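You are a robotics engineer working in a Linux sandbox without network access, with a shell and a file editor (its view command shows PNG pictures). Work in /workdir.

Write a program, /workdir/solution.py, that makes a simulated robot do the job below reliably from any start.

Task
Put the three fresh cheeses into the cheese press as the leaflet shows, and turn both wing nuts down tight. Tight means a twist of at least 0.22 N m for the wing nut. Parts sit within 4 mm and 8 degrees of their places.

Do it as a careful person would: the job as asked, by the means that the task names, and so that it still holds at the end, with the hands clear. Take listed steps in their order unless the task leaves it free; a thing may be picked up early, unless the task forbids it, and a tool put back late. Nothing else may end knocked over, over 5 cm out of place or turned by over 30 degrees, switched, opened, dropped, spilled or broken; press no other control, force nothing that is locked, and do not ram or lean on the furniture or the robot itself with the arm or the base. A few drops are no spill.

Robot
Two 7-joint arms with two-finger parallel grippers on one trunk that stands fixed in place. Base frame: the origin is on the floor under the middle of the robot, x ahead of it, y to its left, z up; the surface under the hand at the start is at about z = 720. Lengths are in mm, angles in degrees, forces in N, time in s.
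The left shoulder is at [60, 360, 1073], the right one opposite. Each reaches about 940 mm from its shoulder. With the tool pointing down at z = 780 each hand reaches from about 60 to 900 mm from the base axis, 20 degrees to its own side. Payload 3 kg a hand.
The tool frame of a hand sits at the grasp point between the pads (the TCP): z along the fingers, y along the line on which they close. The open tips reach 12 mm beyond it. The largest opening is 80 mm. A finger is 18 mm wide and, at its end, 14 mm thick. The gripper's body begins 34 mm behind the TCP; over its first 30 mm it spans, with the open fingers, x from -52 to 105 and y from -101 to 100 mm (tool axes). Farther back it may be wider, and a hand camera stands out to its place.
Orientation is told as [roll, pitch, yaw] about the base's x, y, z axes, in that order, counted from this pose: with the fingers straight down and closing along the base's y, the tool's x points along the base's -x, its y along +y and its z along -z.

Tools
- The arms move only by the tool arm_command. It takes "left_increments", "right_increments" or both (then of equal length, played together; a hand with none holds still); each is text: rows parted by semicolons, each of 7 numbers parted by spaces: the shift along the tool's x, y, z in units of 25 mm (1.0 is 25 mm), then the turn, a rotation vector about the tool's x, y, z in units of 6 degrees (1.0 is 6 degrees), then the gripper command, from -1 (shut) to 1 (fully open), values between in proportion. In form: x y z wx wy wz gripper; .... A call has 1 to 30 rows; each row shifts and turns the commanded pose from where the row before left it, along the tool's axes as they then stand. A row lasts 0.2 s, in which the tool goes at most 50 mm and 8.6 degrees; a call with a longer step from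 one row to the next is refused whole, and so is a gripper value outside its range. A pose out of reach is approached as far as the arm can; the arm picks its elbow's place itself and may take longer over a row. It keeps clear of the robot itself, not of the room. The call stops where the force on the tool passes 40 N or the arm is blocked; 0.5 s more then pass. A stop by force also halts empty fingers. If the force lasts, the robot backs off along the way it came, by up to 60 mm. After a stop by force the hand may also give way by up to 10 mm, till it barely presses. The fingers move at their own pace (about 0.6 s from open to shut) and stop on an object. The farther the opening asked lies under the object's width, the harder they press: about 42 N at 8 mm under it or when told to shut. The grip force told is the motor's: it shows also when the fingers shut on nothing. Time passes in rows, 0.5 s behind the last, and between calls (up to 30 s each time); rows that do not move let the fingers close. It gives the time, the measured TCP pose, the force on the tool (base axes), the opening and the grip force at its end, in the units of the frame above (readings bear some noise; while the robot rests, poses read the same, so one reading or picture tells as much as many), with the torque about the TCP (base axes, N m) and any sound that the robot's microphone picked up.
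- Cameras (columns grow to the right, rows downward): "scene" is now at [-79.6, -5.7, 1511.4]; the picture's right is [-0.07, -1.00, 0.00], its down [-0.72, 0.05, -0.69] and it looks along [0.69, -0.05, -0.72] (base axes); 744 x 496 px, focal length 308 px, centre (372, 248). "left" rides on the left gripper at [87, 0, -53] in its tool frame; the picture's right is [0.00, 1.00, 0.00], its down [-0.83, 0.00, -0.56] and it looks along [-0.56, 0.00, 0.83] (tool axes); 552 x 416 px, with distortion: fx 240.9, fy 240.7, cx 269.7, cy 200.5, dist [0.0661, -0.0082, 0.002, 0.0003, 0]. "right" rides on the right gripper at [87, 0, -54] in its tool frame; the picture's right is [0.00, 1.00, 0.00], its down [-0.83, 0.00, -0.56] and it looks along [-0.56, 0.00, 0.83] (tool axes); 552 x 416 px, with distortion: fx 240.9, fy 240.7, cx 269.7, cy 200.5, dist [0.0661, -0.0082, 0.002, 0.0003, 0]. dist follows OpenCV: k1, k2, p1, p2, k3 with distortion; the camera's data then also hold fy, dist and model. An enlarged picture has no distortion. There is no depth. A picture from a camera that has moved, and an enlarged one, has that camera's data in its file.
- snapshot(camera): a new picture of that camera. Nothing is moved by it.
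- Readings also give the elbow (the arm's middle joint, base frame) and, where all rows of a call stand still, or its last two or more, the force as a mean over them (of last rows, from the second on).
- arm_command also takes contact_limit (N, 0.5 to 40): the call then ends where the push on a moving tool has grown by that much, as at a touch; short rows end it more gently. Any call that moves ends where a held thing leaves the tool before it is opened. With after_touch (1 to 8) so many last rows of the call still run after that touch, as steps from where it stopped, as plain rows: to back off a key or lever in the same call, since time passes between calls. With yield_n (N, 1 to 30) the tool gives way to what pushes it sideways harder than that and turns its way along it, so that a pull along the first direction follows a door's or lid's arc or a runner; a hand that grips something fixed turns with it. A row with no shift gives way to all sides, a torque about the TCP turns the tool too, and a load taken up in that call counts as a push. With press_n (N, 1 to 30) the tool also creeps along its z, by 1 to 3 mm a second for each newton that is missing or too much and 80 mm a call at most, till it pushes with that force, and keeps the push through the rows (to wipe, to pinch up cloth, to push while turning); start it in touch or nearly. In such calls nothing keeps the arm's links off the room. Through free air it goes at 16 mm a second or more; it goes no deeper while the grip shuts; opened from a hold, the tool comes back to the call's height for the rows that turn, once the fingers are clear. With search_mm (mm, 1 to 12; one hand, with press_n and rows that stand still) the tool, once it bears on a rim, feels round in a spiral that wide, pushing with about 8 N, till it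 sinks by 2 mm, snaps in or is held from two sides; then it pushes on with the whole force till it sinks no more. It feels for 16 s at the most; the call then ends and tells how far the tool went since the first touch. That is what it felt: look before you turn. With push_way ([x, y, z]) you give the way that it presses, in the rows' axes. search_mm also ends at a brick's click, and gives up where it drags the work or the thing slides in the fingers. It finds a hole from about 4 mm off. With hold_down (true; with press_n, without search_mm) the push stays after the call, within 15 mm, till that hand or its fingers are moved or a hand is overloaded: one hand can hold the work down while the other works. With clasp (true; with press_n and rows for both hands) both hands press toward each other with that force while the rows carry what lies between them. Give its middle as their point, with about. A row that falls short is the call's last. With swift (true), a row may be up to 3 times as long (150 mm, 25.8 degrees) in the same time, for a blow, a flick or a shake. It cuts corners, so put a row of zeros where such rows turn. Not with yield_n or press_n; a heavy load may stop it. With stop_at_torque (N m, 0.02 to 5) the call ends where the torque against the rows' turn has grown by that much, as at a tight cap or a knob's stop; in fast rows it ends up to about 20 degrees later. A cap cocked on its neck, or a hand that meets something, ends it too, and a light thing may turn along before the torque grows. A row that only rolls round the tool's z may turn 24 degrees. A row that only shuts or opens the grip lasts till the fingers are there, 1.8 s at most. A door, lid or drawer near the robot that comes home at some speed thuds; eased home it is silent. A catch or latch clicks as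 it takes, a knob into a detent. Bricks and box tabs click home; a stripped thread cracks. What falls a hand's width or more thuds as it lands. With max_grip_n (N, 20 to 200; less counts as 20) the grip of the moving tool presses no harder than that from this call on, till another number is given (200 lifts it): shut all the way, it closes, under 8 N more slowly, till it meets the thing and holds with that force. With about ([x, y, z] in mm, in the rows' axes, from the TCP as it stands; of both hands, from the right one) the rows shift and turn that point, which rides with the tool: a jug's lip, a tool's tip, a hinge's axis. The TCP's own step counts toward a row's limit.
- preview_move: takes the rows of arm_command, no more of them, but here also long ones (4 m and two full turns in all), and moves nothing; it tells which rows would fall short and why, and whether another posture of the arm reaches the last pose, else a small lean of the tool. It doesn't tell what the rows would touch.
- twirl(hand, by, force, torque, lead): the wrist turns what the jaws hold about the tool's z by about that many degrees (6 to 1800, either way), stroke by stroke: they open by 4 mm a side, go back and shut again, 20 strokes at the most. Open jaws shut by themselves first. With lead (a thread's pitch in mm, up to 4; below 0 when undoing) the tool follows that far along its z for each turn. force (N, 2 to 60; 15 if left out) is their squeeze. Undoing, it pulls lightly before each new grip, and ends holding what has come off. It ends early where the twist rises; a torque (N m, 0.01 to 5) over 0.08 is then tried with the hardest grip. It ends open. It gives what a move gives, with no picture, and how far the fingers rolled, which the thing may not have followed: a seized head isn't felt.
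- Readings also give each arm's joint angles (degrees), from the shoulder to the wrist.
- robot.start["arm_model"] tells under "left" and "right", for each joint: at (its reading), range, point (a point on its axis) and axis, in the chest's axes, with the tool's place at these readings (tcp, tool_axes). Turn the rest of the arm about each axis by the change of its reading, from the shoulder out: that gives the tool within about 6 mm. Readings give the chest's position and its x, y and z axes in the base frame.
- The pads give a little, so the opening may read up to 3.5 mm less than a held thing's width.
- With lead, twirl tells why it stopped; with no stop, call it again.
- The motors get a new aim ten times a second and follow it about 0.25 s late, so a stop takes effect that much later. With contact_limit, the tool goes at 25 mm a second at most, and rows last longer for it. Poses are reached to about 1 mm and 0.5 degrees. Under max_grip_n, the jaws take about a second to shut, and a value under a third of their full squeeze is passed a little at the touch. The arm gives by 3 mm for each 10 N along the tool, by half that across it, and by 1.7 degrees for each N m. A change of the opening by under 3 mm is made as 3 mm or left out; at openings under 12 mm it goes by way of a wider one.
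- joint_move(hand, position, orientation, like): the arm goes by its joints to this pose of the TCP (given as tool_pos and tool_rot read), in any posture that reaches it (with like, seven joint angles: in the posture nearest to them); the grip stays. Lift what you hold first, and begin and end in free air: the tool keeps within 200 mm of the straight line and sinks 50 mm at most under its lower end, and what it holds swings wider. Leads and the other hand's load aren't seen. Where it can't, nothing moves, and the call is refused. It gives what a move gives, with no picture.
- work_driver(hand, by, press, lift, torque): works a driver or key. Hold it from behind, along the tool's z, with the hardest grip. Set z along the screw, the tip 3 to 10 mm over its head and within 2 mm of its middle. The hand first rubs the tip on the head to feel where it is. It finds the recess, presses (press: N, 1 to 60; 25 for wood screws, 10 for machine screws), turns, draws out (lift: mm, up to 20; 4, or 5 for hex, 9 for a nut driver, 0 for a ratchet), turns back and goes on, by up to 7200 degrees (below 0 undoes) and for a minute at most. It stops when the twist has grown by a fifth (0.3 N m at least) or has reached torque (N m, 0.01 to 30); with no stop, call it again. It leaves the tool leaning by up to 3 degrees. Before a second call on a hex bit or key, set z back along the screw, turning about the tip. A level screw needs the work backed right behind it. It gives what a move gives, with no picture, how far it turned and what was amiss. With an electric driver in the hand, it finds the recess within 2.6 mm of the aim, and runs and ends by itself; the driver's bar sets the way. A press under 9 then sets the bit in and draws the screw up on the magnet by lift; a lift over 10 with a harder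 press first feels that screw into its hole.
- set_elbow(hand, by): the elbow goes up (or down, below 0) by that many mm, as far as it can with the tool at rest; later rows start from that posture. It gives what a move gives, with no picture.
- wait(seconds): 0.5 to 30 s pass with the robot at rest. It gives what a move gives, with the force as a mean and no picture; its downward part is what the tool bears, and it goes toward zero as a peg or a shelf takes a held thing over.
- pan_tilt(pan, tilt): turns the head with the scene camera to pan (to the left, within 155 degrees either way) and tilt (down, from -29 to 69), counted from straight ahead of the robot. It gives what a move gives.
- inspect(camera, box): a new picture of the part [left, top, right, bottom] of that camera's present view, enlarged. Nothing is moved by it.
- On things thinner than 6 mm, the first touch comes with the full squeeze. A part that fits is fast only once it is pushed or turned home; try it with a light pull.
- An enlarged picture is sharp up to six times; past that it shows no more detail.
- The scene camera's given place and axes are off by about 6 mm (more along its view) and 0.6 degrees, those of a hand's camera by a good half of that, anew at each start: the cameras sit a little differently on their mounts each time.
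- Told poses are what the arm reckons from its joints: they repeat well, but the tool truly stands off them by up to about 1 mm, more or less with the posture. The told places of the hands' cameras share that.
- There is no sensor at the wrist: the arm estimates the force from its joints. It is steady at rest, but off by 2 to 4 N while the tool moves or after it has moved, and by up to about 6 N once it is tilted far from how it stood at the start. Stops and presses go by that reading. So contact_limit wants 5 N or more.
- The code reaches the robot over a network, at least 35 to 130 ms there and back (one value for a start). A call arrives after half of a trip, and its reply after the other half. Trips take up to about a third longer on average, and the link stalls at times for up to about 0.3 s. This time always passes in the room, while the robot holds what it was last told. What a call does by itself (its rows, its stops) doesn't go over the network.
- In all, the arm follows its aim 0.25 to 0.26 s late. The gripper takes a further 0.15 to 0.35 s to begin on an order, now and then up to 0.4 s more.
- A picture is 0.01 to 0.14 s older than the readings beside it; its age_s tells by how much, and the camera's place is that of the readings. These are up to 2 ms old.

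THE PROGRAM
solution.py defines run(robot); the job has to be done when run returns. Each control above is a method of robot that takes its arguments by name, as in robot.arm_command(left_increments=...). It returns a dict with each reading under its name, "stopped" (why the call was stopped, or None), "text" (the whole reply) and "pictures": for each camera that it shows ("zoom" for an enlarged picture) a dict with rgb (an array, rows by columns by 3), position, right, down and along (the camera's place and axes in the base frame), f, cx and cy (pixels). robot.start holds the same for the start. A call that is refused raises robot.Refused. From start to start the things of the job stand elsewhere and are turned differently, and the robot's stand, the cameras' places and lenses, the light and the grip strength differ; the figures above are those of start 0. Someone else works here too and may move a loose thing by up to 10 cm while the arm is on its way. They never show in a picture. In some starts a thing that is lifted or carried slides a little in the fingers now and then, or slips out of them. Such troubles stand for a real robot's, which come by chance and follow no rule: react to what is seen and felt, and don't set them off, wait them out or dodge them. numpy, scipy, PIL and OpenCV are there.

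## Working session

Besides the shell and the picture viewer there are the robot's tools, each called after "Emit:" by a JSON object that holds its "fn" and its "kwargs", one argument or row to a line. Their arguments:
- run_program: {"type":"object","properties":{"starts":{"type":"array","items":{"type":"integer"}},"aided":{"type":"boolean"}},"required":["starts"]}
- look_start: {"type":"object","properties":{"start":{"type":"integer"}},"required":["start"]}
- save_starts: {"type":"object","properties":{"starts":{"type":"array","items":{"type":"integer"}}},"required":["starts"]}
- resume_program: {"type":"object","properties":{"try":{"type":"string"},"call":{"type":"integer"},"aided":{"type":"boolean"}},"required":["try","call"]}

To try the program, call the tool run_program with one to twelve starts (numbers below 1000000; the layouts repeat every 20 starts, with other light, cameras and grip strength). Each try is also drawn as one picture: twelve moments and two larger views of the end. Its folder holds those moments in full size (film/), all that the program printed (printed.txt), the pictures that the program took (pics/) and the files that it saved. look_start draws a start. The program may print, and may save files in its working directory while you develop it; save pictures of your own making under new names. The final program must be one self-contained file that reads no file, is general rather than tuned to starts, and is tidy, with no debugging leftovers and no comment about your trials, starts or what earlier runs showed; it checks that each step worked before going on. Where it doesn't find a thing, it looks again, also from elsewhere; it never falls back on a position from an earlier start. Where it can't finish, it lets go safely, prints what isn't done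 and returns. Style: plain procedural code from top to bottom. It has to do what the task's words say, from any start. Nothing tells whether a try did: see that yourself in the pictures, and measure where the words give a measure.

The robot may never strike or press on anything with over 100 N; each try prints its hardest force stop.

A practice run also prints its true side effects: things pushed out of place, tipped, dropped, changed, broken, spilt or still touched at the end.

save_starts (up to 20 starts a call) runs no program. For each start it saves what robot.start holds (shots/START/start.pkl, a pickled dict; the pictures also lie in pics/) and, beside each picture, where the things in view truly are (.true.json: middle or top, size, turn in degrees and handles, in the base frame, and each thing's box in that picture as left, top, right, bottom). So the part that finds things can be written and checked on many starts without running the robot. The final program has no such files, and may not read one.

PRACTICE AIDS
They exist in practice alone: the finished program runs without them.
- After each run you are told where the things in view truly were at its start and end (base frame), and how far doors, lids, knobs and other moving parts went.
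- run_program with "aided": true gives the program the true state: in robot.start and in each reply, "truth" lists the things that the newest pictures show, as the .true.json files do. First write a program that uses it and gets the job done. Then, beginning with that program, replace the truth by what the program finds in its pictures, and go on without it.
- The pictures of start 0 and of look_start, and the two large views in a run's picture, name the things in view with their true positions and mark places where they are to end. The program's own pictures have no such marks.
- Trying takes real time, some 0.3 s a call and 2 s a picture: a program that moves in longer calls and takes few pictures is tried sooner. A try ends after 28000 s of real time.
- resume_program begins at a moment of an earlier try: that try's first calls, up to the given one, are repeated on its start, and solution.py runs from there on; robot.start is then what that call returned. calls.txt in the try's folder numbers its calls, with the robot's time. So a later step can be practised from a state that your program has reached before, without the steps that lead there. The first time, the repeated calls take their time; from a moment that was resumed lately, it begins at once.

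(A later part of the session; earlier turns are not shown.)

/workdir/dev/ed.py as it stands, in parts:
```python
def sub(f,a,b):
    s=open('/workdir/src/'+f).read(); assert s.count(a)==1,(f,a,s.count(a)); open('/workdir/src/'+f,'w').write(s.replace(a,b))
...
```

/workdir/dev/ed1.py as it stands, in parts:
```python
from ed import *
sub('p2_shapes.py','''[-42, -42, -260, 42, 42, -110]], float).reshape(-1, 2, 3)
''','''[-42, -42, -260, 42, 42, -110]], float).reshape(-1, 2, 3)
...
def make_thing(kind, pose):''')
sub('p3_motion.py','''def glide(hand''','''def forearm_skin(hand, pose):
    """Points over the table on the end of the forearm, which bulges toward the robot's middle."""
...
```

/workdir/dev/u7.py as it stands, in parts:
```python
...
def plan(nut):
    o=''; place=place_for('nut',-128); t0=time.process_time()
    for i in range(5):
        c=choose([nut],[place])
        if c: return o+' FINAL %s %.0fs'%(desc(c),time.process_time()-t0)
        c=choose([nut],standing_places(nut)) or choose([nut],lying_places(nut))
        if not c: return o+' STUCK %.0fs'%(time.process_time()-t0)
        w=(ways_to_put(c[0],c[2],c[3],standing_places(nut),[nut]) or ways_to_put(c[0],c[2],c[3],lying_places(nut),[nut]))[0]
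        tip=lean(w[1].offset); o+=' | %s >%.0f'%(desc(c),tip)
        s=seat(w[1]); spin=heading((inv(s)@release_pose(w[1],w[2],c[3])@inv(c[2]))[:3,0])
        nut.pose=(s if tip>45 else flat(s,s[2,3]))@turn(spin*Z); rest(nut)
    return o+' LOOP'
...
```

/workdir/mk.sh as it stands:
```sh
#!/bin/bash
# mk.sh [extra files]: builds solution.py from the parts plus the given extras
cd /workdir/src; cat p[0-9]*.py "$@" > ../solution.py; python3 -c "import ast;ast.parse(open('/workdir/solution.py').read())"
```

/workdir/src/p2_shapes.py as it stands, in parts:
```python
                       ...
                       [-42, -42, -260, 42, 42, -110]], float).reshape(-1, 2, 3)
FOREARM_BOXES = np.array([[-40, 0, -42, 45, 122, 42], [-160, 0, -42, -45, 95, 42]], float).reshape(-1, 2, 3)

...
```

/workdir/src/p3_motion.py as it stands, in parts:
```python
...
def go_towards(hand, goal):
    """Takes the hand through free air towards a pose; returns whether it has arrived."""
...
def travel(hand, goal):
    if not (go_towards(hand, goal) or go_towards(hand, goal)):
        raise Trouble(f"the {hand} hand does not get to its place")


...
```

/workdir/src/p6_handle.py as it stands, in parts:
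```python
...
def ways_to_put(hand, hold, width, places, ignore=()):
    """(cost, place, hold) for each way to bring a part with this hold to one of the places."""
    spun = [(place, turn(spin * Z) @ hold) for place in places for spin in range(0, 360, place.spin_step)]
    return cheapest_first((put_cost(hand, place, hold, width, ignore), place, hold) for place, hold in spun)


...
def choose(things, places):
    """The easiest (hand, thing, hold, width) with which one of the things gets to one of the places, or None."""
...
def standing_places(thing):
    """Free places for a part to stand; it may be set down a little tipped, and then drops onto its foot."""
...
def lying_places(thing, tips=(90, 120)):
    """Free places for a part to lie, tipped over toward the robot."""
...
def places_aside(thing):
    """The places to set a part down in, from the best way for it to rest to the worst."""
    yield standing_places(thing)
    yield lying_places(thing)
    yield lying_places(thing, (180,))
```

```bash
cd /workdir/dev; export OMP_NUM_THREADS=1
python3 - <<'E'
from ed import *
sub('p2_shapes.py','[[-40, 0, -42, 45, 122, 42], [-160, 0, -42, -45, 95, 42]]','[[-48, 0, -50, 53, 130, 50], [-160, 0, -50, -48, 103, 50]]')
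sub('p3_motion.py','''        go_towards(hand, goal) or go_towards(hand, goal)
        if np.abs''','''        if not go_towards(hand, goal):
            go_towards(hand, goal)
        if np.abs''')
E
python3 - <<'E'
s=open('u7.py').read()
s=s.replace("c=choose([nut],standing_places(nut)) or choose([nut],lying_places(nut))","c=next(filter(None,(choose([nut],pl) for pl in places_aside(nut))),None)")
s=s.replace("(ways_to_put(c[0],c[2],c[3],standing_places(nut),[nut]) or ways_to_put(c[0],c[2],c[3],lying_places(nut),[nut]))[0]","next(filter(None,(ways_to_put(c[0],c[2],c[3],pl,[nut]) for pl in places_aside(nut))))[0]")
open('u7.py','w').write(s)
E
cat ed.py; time python3 u7.py
```

```text
def sub(f,a,b):
    s=open('/workdir/src/'+f).read(); assert s.count(a)==1,(f,a,s.count(a)); open('/workdir/src/'+f,'w').write(s.replace(a,b))
def cut(f,a,z,b):
    "replace from a up to (not including) z"
    s=open('/workdir/src/'+f).read(); assert s.count(a)==1,(f,a,s.count(a)); i=s.index(a); j=s.index(z,i+len(a)) if z else len(s); open('/workdir/src/'+f,'w').write(s[:i]+b+s[j:])
007 b[ -65. -433.   15.] tilt  89 roll -11 yawz   92 | r w40 sw34 g1.2 o5.9 >24 FINAL r w17 sw 0 g3.0 o7.1 3s
007 b[-124. -288.   16.] tilt  98 roll -10 yawz   91 | r w40 sw43 g0.7 o5.8 >24 FINAL r w17 sw 0 g3.0 o7.1 2s
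101 b[  83. -395.   19.] tilt  89 roll  -0 yawz  -12 | r w40 sw 1 g4.3 o6.2 >90 | l w40 sw23 g2.3 o6.3 >24 FINAL r w17 sw 0 g3.0 o7.1 7s
101 b[ 124. -263.   12.] tilt  90 roll  -2 yawz   -7 | r w40 sw25 g7.4 o6.2 >90 | r w40 sw23 g3.3 o6.3 >24 FINAL r w17 sw 0 g3.0 o7.1 7s
102 b[  94. -395.   19.] tilt  88 roll  15 yawz  148 | r w40 sw21 g1.3 o5.9 >24 FINAL r w17 sw 0 g3.0 o7.1 2s
102 b[  94. -323.   19.] tilt  88 roll  -7 yawz   73 | r w40 sw21 g4.4 o5.8 >24 FINAL r w17 sw 0 g3.0 o7.1 5s
103 b[ 127. -395.   10.] tilt  93 roll   1 yawz  169 | r w40 sw26 g1.7 o6.3 >24 FINAL r w17 sw 0 g3.0 o7.1 2s
103 b[  97. -209.   19.] tilt  89 roll  17 yawz   35 | r w11 sw 3 g12.1 o1.4 >90 | r w40 sw23 g3.4 o6.2 >24 FINAL r w17 sw 0 g3.0 o7.1 5s
104 b[  13. -273.   19.] tilt  89 roll   5 yawz  -74 | r w40 sw22 g2.6 o6.2 >24 FINAL r w17 sw 0 g3.0 o7.1 4s
104 b[-134. -413.    9.] tilt  95 roll   9 yawz    5 | r w40 sw40 g3.4 o5.9 >24 FINAL r w17 sw 0 g3.0 o7.1 2s
105 b[ -18. -363.   21.] tilt  88 roll -16 yawz  -21 | r w40 sw21 g0.8 o5.8 >24 FINAL r w17 sw 0 g3.0 o7.1 4s
105 b[ 122. -312.   10.] tilt 100 roll -18 yawz   99 | r w11 sw 3 g3.3 o2.5 >90 | l w40 sw23 g3.4 o6.2 >24 FINAL r w17 sw 0 g3.0 o7.1 5s
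106 b[  70. -443.    9.] tilt  91 roll  -3 yawz -115 | r w40 sw24 g1.1 o6.1 >24 FINAL r w17 sw 0 g3.0 o7.1 1s
106 b[-120. -314.   15.] tilt  92 roll  -8 yawz   31 | r w11 sw 8 g2.9 o2.7 >90 | l w40 sw23 g3.3 o6.3 >24 FINAL r w17 sw 0 g3.0 o7.1 7s
107 b[   6. -218.   18.] tilt 122 roll   0 yawz   -5 | r w40 sw 7 g1.9 o6.2 >120 | l w40 sw 5 g2.1 o6.2 >90 | l w40 sw23 g3.4 o6.2 >24 FINAL r w17 sw 0 g3.0 o7.1 11s
107 b[  -1. -429.   13.] tilt  86 roll  -9 yawz   64 | r w40 sw32 g1.3 o5.9 >24 FINAL r w17 sw 0 g3.0 o7.1 2s
108 b[ -33. -357.   21.] tilt  91 roll  19 yawz   26 | r w11 sw19 g8.2 o2.7 >90 | r w40 sw23 g3.3 o6.3 >24 FINAL r w17 sw 0 g3.0 o7.1 7s
108 b[ -24. -283.   21.] tilt  96 roll  -9 yawz -138 | r w40 sw29 g1.8 o5.9 >24 FINAL r w17 sw 0 g3.0 o7.1 3s
109 b[ 106. -360.   19.] tilt  89 roll  17 yawz  140 | r w40 sw34 g2.0 o5.4 >24 FINAL r w17 sw 0 g3.0 o7.1 2s
109 b[  53. -412.   19.] tilt  90 roll  13 yawz   88 | r w40 sw35 g2.9 o5.6 >24 FINAL r w17 sw 0 g3.0 o7.1 4s
110 b[ -78. -445.   10.] tilt  93 roll  23 yawz -138 | r w11 sw13 g3.5 o2.2 >90 | l w40 sw23 g3.3 o6.3 >24 FINAL r w17 sw 0 g3.0 o7.1 5s
110 b[  89. -196.   19.] tilt  92 roll  -8 yawz -130 | r w40 sw25 g0.7 o5.8 >24 FINAL r w17 sw 0 g3.0 o7.1 2s
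111 b[   0. -419.   19.] tilt  90 roll  24 yawz -128 | r w40 sw26 g2.6 o5.7 >24 FINAL r w17 sw 0 g3.0 o7.1 2s
111 b[ 124. -227.   18.] tilt  90 roll  17 yawz  114 | r w11 sw19 g9.5 o4.1 >90 | r w40 sw23 g3.3 o6.3 >24 FINAL r w17 sw 0 g3.0 o7.1 7s
112 b[  -2. -304.   19.] tilt 103 roll   1 yawz  125 | r w11 sw13 g3.3 o2.7 >90 | r w40 sw23 g3.3 o6.3 >24 FINAL r w17 sw 0 g3.0 o7.1 9s
112 b[-108. -442.   10.] tilt  87 roll  14 yawz  113 | r w40 sw42 g0.6 o6.0 >24 FINAL r w17 sw 0 g3.0 o7.1 1s
113 b[-134. -300.    9.] tilt  97 roll  -4 yawz   98 | r w11 sw 8 g7.4 o2.7 >90 | r w40 sw23 g3.3 o6.3 >24 FINAL r w17 sw 0 g3.0 o7.1 6s
113 b[  90. -408.   20.] tilt  87 roll  -9 yawz   72 | r w11 sw 3 g11.0 o2.2 >90 | r w40 sw23 g3.3 o6.3 >24 FINAL r w17 sw 0 g3.0 o7.1 7s
114 b[  75. -315.   19.] tilt  93 roll  12 yawz  -54 | r w11 sw 3 g5.1 o2.2 >90 | r w40 sw23 g2.3 o6.3 >24 FINAL r w17 sw 0 g3.0 o7.1 7s
114 b[-109. -337.   22.] tilt   6 roll -41 yawz   79 FINAL r w17 sw 6 g0.7 o7.1 0s
115 b[   3. -380.   19.] tilt  92 roll  15 yawz  144 | r w40 sw37 g1.3 o5.9 >24 FINAL r w17 sw 0 g3.0 o7.1 2s
115 b[ 105. -209.   19.] tilt  91 roll -18 yawz -142 | r w11 sw 9 g8.4 o0.8 >90 | l w40 sw23 g3.3 o6.3 >24 FINAL r w17 sw 0 g3.0 o7.1 5s
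116 b[ 121. -312.    9.] tilt  96 roll -18 yawz  167 | r w11 sw 6 g0.5 o1.4 >90 | l w40 sw23 g2.3 o6.3 >24 FINAL r w17 sw 0 g3.0 o7.1 5s
116 b[ -40. -454.    9.] tilt  91 roll   6 yawz   81 | r w40 sw36 g4.2 o6.0 >24 FINAL r w17 sw 0 g3.0 o7.1 4s
117 b[-126. -292.    9.] tilt  97 roll  18 yawz  110 | r w11 sw19 g5.4 o2.7 >90 | r w40 sw23 g3.3 o6.3 >24 FINAL r w17 sw 0 g3.0 o7.1 5s
117 b[ -39. -343.   21.] tilt  95 roll   4 yawz -164 | r w40 sw28 g2.8 o6.1 >24 FINAL r w17 sw 0 g3.0 o7.1 3s
118 b[ -29. -450.    9.] tilt  91 roll   0 yawz  105 | r w40 sw36 g4.8 o6.2 >24 FINAL r w17 sw 0 g3.0 o7.1 2s
118 b[ 121. -352.   12.] tilt  93 roll  21 yawz  -87 | r w11 sw 3 g6.4 o1.4 >90 | r w40 sw23 g2.3 o6.3 >24 FINAL r w17 sw 0 g3.0 o7.1 4s
119 b[ -67. -216.   21.] tilt  92 roll  16 yawz  155 | r w40 sw25 g0.5 o5.6 >24 FINAL r w17 sw 0 g3.0 o7.1 4s
119 b[   3. -212.   19.] tilt  95 roll  -6 yawz -163 | r w40 sw28 g2.7 o5.7 >24 FINAL r w17 sw 0 g3.0 o7.1 3s
real	1m26.992s
user	2m47.162s
sys	0m0.079s
```

```bash
cd /workdir; ./mk.sh dbg.py e_m.py
```

```text
(no output)
```

Emit:
{"fn": "run_program", "kwargs": {
  "starts": [60,63,65,66,67,68,69,71],
  "aided": true
}}

```text
start 60: the program ran to its end; ended at 2153 s after 1069 calls; force stops 0; side effects: press nut on the floor; picture: runs/039_start60/film.png
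truly, at the start (base frame, mm): press bed middle [801.0, -42.0, 802.0], turned 88.0 degrees; cheese mould middle [678.0, 165.0, 761.0], turned -90.0 degrees; fresh cheese middle [718.0, -280.0, 752.0], turned -79.0 degrees; wooden follower middle [753.0, 192.0, 751.0], turned -100.0 degrees; cheese mould middle [678.0, 255.0, 761.0], turned -90.0 degrees; fresh cheese middle [817.0, -484.0, 746.0], turned 15.0 degrees; wooden follower middle [831.0, 253.0, 751.0], turned -169.0 degrees; cheese mould middle [612.0, 408.0, 756.0], turned 75.0 degrees; fresh cheese middle [791.0, -363.0, 750.0], turned -157.0 degrees; wooden follower middle [757.0, 399.0, 747.0], turned 70.0 degrees; press beam middle [663.0, -45.0, 751.0], turned -90.0 degrees; wing nut middle [615.0, -334.0, 729.0], turned -179.0 degrees; wing nut middle [674.0, -477.0, 731.0], turned -177.0 degrees; draining board middle [735.0, -45.0, 731.0], turned -90.0 degrees
truly, at the end (base frame, mm): press bed middle [788.0, -42.0, 802.0], turned 90.0 degrees; cheese mould middle [789.0, -119.0, 787.0], turned 175.0 degrees; fresh cheese middle [790.0, -120.0, 780.0], turned -7.0 degrees; wooden follower middle [788.0, 35.0, 821.0], turned -150.0 degrees; cheese mould middle [788.0, 35.0, 787.0], turned -170.0 degrees; wooden follower middle [790.0, -42.0, 821.0], turned 160.0 degrees; cheese mould middle [789.0, -42.0, 787.0], turned 11.0 degrees; wooden follower middle [790.0, -119.0, 821.0], turned -8.0 degrees; press beam middle [788.0, -41.0, 851.0], turned -90.0 degrees; wing nut middle [614.0, -334.0, 729.0], turned -179.0 degrees; wing nut middle [240.0, -98.0, 9.0], turned 137.0 degrees; wrapped cheese middle [595.0, -720.0, 740.0], turned -94.0 degrees; pasta box middle [690.0, -740.0, 750.0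], turned -87.0 degrees
put the left mould in: a mould is not where it was
start the right nut: a nut is not where it was
start the right nut: a nut is not in sight
start the right nut: a nut is not in sight
start the right nut: a nut is not in sight
start the right nut: a nut is not in sight
start the right nut: a nut is not in sight
start the right nut: a nut is not in sight
start the right nut: a nut is not in sight
start the right nut: a nut is not in sight
start the right nut: a nut is not in sight
Not done: start the right nut, start the left nut, tighten the nuts

start 63: the program ran to its end; ended at 1864 s after 1103 calls; force stops 1, the hardest at 40 N; side effects: none; picture: runs/039_start63/film.png
truly, at the start (base frame, mm): press bed middle [754.0, 44.0, 802.0], turned -90.0 degrees; cheese mould middle [680.0, 249.0, 761.0], turned 92.0 degrees; fresh cheese middle [583.0, -173.0, 747.0], turned -98.0 degrees; wooden follower middle [825.0, 262.0, 749.0], turned 115.0 degrees; cheese mould middle [648.0, 343.0, 761.0], turned -90.0 degrees; fresh cheese middle [719.0, -164.0, 750.0], turned -61.0 degrees; wooden follower middle [840.0, 364.0, 746.0], turned 159.0 degrees; cheese mould middle [574.0, 440.0, 757.0], turned 48.0 degrees; fresh cheese middle [654.0, -357.0, 752.0], turned 58.0 degrees; wooden follower middle [582.0, 246.0, 749.0], turned 84.0 degrees; press beam middle [632.0, 43.0, 751.0], turned -90.0 degrees; wing nut middle [802.0, -165.0, 739.0], turned 125.0 degrees; wing nut middle [832.0, -350.0, 729.0], turned -102.0 degrees; draining board middle [704.0, 43.0, 731.0], turned -90.0 degrees
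truly, at the end (base frame, mm): press bed middle [757.0, 47.0, 802.0], turned -90.0 degrees; cheese mould middle [757.0, 47.0, 787.0], turned 102.0 degrees; fresh cheese middle [756.0, 124.0, 780.0], turned 160.0 degrees; wooden follower middle [757.0, 46.0, 821.0], turned 70.0 degrees; cheese mould middle [756.0, -29.0, 787.0], turned -45.0 degrees; fresh cheese middle [756.0, 47.0, 780.0], turned -74.0 degrees; wooden follower middle [757.0, 124.0, 821.0], turned -142.0 degrees; cheese mould middle [757.0, 124.0, 787.0], turned -63.0 degrees; wooden follower middle [756.0, -29.0, 821.0], turned 176.0 degrees; press beam middle [758.0, 48.0, 851.0], turned -90.0 degrees; wing nut middle [757.0, -81.0, 870.0], turned -67.0 degrees; wing nut middle [758.0, 175.0, 871.0], turned -19.0 degrees; wrapped cheese middle [595.0, -620.0, 740.0], turned -94.0 degrees; pasta box middle [690.0, -640.0, 750.0], turned -87.0 degrees
start the right nut: the fingers have missed the nut
start the right nut: the nut does not take the thread
start the left nut: the fingers meet something on their way to the nut
start the left nut: the nut has slipped out of the right hand
start the left nut: the fingers meet something on their way to the nut
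start the left nut: the right hand does not get to its place
start the left nut: the nut has slipped out of the right hand
start the left nut: a nut is not where it was
The press is filled and both nuts are tight.

start 65: the program ran to its end; ended at 1861 s after 1067 calls; force stops 0; side effects: none; picture: runs/039_start65/film.png
truly, at the start (base frame, mm): press bed middle [747.0, -41.0, 802.0], turned -93.0 degrees; cheese mould middle [835.0, 272.0, 759.0], turned -139.0 degrees; fresh cheese middle [763.0, -240.0, 750.0], turned -154.0 degrees; wooden follower middle [754.0, 149.0, 751.0], turned 98.0 degrees; cheese mould middle [690.0, 265.0, 761.0], turned -93.0 degrees; fresh cheese middle [727.0, -488.0, 745.0], turned -39.0 degrees; wooden follower middle [833.0, 171.0, 747.0], turned 81.0 degrees; cheese mould middle [578.0, 356.0, 756.0], turned -19.0 degrees; fresh cheese middle [662.0, -328.0, 752.0], turned 179.0 degrees; wooden follower middle [749.0, 397.0, 748.0], turned 26.0 degrees; press beam middle [625.0, -36.0, 751.0], turned -93.0 degrees; wing nut middle [662.0, -404.0, 741.0], turned 69.0 degrees; wing nut middle [804.0, -355.0, 729.0], turned -171.0 degrees; draining board middle [697.0, -39.0, 731.0], turned -93.0 degrees
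truly, at the end (base frame, mm): press bed middle [748.0, -42.0, 802.0], turned -98.0 degrees; cheese mould middle [749.0, -41.0, 787.0], turned 170.0 degrees; fresh cheese middle [750.0, -40.0, 780.0], turned -174.0 degrees; wooden follower middle [760.0, 36.0, 821.0], turned -3.0 degrees; cheese mould middle [739.0, -118.0, 787.0], turned -79.0 degrees; wooden follower middle [749.0, -40.0, 821.0], turned 76.0 degrees; cheese mould middle [759.0, 36.0, 787.0], turned -124.0 degrees; wooden follower middle [738.0, -118.0, 821.0], turned -82.0 degrees; press beam middle [749.0, -42.0, 851.0], turned -98.0 degrees; wing nut middle [731.0, -168.0, 871.0], turned -169.0 degrees; wing nut middle [765.0, 85.0, 871.0], turned -177.0 degrees; wrapped cheese middle [595.0, -720.0, 740.0], turned -94.0 degrees; pasta box middle [690.0, -740.0, 750.0], turned -87.0 degrees
put the left follower in: the follower has slipped out of the left hand
put the left follower in: the follower has slipped out of the right hand
put the middle follower in: the follower has slipped out of the left hand
put the middle follower in: the follower does not go down to its seat
put the middle follower in: the follower has slipped out of the left hand
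start the left nut: the fingers have missed the nut's hub
The press is filled and both nuts are tight.

start 66: the program ran to its end; ended at 1584 s after 918 calls; force stops 0; side effects: none; picture: runs/039_start66/film.png
truly, at the start (base frame, mm): press bed middle [772.0, 47.0, 802.0], turned -90.0 degrees; cheese mould middle [584.0, 151.0, 756.0], turned -1.0 degrees; fresh cheese middle [791.0, -292.0, 750.0], turned 109.0 degrees; wooden follower middle [756.0, 331.0, 751.0], turned -85.0 degrees; cheese mould middle [668.0, 347.0, 761.0], turned -90.0 degrees; fresh cheese middle [585.0, -195.0, 745.0], turned 141.0 degrees; wooden follower middle [851.0, 357.0, 747.0], turned 130.0 degrees; cheese mould middle [649.0, 468.0, 761.0], turned 114.0 degrees; fresh cheese middle [586.0, -330.0, 745.0], turned -2.0 degrees; wooden follower middle [780.0, 464.0, 751.0], turned 169.0 degrees; press beam middle [650.0, 47.0, 751.0], turned -90.0 degrees; wing nut middle [793.0, -396.0, 729.0], turned -26.0 degrees; wing nut middle [603.0, -267.0, 729.0], turned 125.0 degrees; draining board middle [722.0, 47.0, 731.0], turned -90.0 degrees
truly, at the end (base frame, mm): press bed middle [772.0, 48.0, 802.0], turned -91.0 degrees; cheese mould middle [774.0, 125.0, 787.0], turned -86.0 degrees; wooden follower middle [770.0, -30.0, 821.0], turned -83.0 degrees; cheese mould middle [773.0, 47.0, 787.0], turned -84.0 degrees; wooden follower middle [773.0, 47.0, 821.0], turned 87.0 degrees; cheese mould middle [769.0, -29.0, 787.0], turned 98.0 degrees; wooden follower middle [775.0, 125.0, 821.0], turned 137.0 degrees; press beam middle [773.0, 47.0, 851.0], turned -91.0 degrees; wing nut middle [775.0, 176.0, 871.0], turned 160.0 degrees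; wing nut middle [769.0, -80.0, 871.0], turned -146.0 degrees; wrapped cheese middle [595.0, -620.0, 740.0], turned -94.0 degrees; pasta box middle [690.0, -640.0, 750.0], turned -87.0 degrees
put the right cheese in: the cheese does not sit right
put the right cheese in: the fingers have missed the cheese
put the right cheese in: the fingers have missed the cheese
put the right cheese in: the fingers have missed the cheese
put the right cheese in: the fingers have missed the cheese
The press is filled and both nuts are tight.

start 67: the program ran to its end; ended at 1535 s after 902 calls; force stops 0; side effects: none; picture: runs/039_start67/film.png
truly, at the start (base frame, mm): press bed middle [758.0, -12.0, 802.0], turned -97.0 degrees; cheese mould middle [641.0, 159.0, 761.0], turned -176.0 degrees; fresh cheese middle [587.0, -248.0, 746.0], turned 179.0 degrees; wooden follower middle [848.0, 266.0, 747.0], turned -82.0 degrees; cheese mould middle [591.0, 256.0, 758.0], turned -176.0 degrees; fresh cheese middle [811.0, -410.0, 750.0], turned 138.0 degrees; wooden follower middle [854.0, 383.0, 741.0], turned -86.0 degrees; cheese mould middle [681.0, 395.0, 756.0], turned -138.0 degrees; fresh cheese middle [709.0, -337.0, 752.0], turned -88.0 degrees; wooden follower middle [757.0, 193.0, 751.0], turned -133.0 degrees; press beam middle [643.0, -55.0, 751.0], turned -91.0 degrees; wing nut middle [712.0, -484.0, 731.0], turned 157.0 degrees; wing nut middle [718.0, -274.0, 738.0], turned 86.0 degrees; draining board middle [715.0, -55.0, 731.0], turned -91.0 degrees; cheese press leaflet middle [975.0, -118.0, 853.0], turned -96.0 degrees
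truly, at the end (base frame, mm): press bed middle [758.0, -10.0, 802.0], turned -98.0 degrees; cheese mould middle [748.0, -88.0, 787.0], turned 146.0 degrees; wooden follower middle [759.0, -12.0, 821.0], turned -124.0 degrees; cheese mould middle [759.0, -11.0, 787.0], turned 118.0 degrees; wooden follower middle [771.0, 66.0, 821.0], turned -36.0 degrees; cheese mould middle [771.0, 66.0, 787.0], turned 124.0 degrees; wooden follower middle [749.0, -88.0, 821.0], turned -144.0 degrees; press beam middle [758.0, -11.0, 851.0], turned -99.0 degrees; wing nut middle [740.0, -137.0, 871.0], turned -22.0 degrees; wing nut middle [777.0, 117.0, 871.0], turned 152.0 degrees; wrapped cheese middle [595.0, -720.0, 740.0], turned -94.0 degrees; pasta box middle [690.0, -740.0, 750.0], turned -87.0 degrees
start the right nut: the fingers have missed the nut
The press is filled and both nuts are tight.

start 68: the program ran to its end; ended at 2242 s after 1178 calls; force stops 0; side effects: none; picture: runs/039_start68/film.png
truly, at the start (base frame, mm): press bed middle [782.0, -21.0, 802.0], turned -89.0 degrees; cheese mould middle [858.0, 398.0, 756.0], turned -2.0 degrees; fresh cheese middle [635.0, -350.0, 752.0], turned -55.0 degrees; wooden follower middle [646.0, 185.0, 751.0], turned 118.0 degrees; cheese mould middle [863.0, 180.0, 756.0], turned 71.0 degrees; fresh cheese middle [800.0, -272.0, 750.0], turned 12.0 degrees; wooden follower middle [775.0, 279.0, 751.0], turned -89.0 degrees; cheese mould middle [683.0, 385.0, 761.0], turned -126.0 degrees; fresh cheese middle [816.0, -467.0, 745.0], turned 16.0 degrees; wooden follower middle [641.0, 268.0, 751.0], turned -59.0 degrees; press beam middle [660.0, -23.0, 751.0], turned -89.0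 degrees; wing nut middle [705.0, -378.0, 741.0], turned 115.0 degrees; wing nut middle [711.0, -306.0, 741.0], turned -52.0 degrees; draining board middle [732.0, -22.0, 731.0], turned -89.0 degrees
truly, at the end (base frame, mm): press bed middle [782.0, -20.0, 802.0], turned -89.0 degrees; cheese mould middle [782.0, 58.0, 787.0], turned 29.0 degrees; wooden follower middle [785.0, -99.0, 821.0], turned 31.0 degrees; cheese mould middle [783.0, -20.0, 787.0], turned 29.0 degrees; fresh cheese middle [782.0, 58.0, 780.0], turned 26.0 degrees; wooden follower middle [783.0, -21.0, 821.0], turned -101.0 degrees; cheese mould middle [785.0, -98.0, 787.0], turned -107.0 degrees; wooden follower middle [782.0, 58.0, 821.0], turned -148.0 degrees; press beam middle [782.0, -20.0, 851.0], turned -89.0 degrees; wing nut middle [785.0, -148.0, 872.0], turned -60.0 degrees; wrapped cheese middle [595.0, -720.0, 740.0], turned -94.0 degrees; pasta box middle [690.0, -740.0, 750.0], turned -87.0 degrees
start the left nut: a nut is not where it was
start the left nut: a nut is not in sight
start the left nut: a nut is not in sight
start the left nut: a nut is not in sight
start the left nut: a nut is not in sight
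start the left nut: a nut is not in sight
start the left nut: a nut is not in sight
start the left nut: a nut is not in sight
start the left nut: a nut is not in sight
start the left nut: a nut is not in sight
Not done: start the left nut, tighten the nuts

start 69: the program ran to its end; ended at 1377 s after 806 calls; force stops 0; side effects: none; picture: runs/039_start69/film.png
truly, at the start (base frame, mm): press bed middle [749.0, -53.0, 802.0], turned 86.0 degrees; cheese mould middle [709.0, 364.0, 761.0], turned -85.0 degrees; fresh cheese middle [674.0, -487.0, 745.0], turned -160.0 degrees; wooden follower middle [751.0, 258.0, 751.0], turned -18.0 degrees; cheese mould middle [581.0, 387.0, 756.0], turned -75.0 degrees; fresh cheese middle [589.0, -319.0, 745.0], turned -75.0 degrees; wooden follower middle [854.0, 177.0, 746.0], turned -87.0 degrees; cheese mould middle [622.0, 258.0, 761.0], turned -60.0 degrees; fresh cheese middle [729.0, -335.0, 751.0], turned -161.0 degrees; wooden follower middle [856.0, 348.0, 746.0], turned -162.0 degrees; press beam middle [648.0, -40.0, 751.0], turned -90.0 degrees; wing nut middle [773.0, -454.0, 739.0], turned 175.0 degrees; wing nut middle [825.0, -399.0, 739.0], turned -129.0 degrees; draining board middle [720.0, -40.0, 731.0], turned -90.0 degrees; cheese press leaflet middle [996.0, -259.0, 853.0], turned -92.0 degrees
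truly, at the end (base frame, mm): press bed middle [750.0, -50.0, 802.0], turned 85.0 degrees; cheese mould middle [744.0, -129.0, 787.0], turned -67.0 degrees; wooden follower middle [744.0, -128.0, 821.0], turned -19.0 degrees; cheese mould middle [757.0, 29.0, 787.0], turned -178.0 degrees; wooden follower middle [750.0, -50.0, 821.0], turned -152.0 degrees; cheese mould middle [751.0, -50.0, 787.0], turned -53.0 degrees; fresh cheese middle [743.0, -129.0, 780.0], turned -156.0 degrees; wooden follower middle [757.0, 29.0, 821.0], turned -121.0 degrees; press beam middle [750.0, -51.0, 851.0], turned -94.0 degrees; wing nut middle [740.0, -178.0, 871.0], turned 98.0 degrees; wing nut middle [760.0, 77.0, 870.0], turned -132.0 degrees; wrapped cheese middle [595.0, -720.0, 740.0], turned -94.0 degrees; pasta box middle [690.0, -740.0, 750.0], turned -87.0 degrees
start the right nut: the fingers have missed the nut
The press is filled and both nuts are tight.

start 71: the program ran to its end; ended at 938 s after 585 calls; force stops 0; side effects: none; picture: runs/039_start71/film.png
truly, at the start (base frame, mm): press bed middle [760.0, -58.0, 802.0], turned -89.0 degrees; cheese mould middle [652.0, 150.0, 761.0], turned -89.0 degrees; fresh cheese middle [775.0, -367.0, 750.0], turned 157.0 degrees; wooden follower middle [731.0, 168.0, 751.0], turned 94.0 degrees; cheese mould middle [582.0, 243.0, 758.0], turned -42.0 degrees; fresh cheese middle [713.0, -287.0, 751.0], turned 10.0 degrees; wooden follower middle [843.0, 240.0, 746.0], turned -17.0 degrees; cheese mould middle [635.0, 378.0, 758.0], turned 99.0 degrees; fresh cheese middle [642.0, -461.0, 752.0], turned 101.0 degrees; wooden follower middle [836.0, 327.0, 747.0], turned -90.0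 degrees; press beam middle [638.0, -60.0, 751.0], turned -89.0 degrees; wing nut middle [835.0, -285.0, 729.0], turned -154.0 degrees; wing nut middle [716.0, -478.0, 738.0], turned -39.0 degrees; draining board middle [710.0, -59.0, 731.0], turned -89.0 degrees
truly, at the end (base frame, mm): press bed middle [760.0, -58.0, 802.0], turned -89.0 degrees; cheese mould middle [761.0, -137.0, 787.0], turned -127.0 degrees; wooden follower middle [760.0, -137.0, 821.0], turned 106.0 degrees; cheese mould middle [761.0, -57.0, 787.0], turned -93.0 degrees; wooden follower middle [760.0, -57.0, 821.0], turned -61.0 degrees; cheese mould middle [759.0, 19.0, 787.0], turned 11.0 degrees; wooden follower middle [759.0, 19.0, 821.0], turned -29.0 degrees; press beam middle [761.0, -58.0, 851.0], turned -89.0 degrees; wing nut middle [835.0, -285.0, 729.0], turned -154.0 degrees; wing nut middle [716.0, -478.0, 738.0], turned -39.0 degrees; wrapped cheese middle [595.0, -720.0, 740.0], turned -94.0 degrees; pasta box middle [690.0, -740.0, 750.0], turned -87.0 degrees
start the right nut: no nut can be brought to its place
start the right nut: no nut can be brought to its place
start the right nut: no nut can be brought to its place
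start the right nut: no nut can be brought to its place
start the right nut: no nut can be brought to its place
start the right nut: no nut can be brought to its place
start the right nut: no nut can be brought to its place
start the right nut: no nut can be brought to its place
start the right nut: no nut can be brought to its place
start the right nut: no nut can be brought to its place
Not done: start the right nut, start the left nut, tighten the nuts
```

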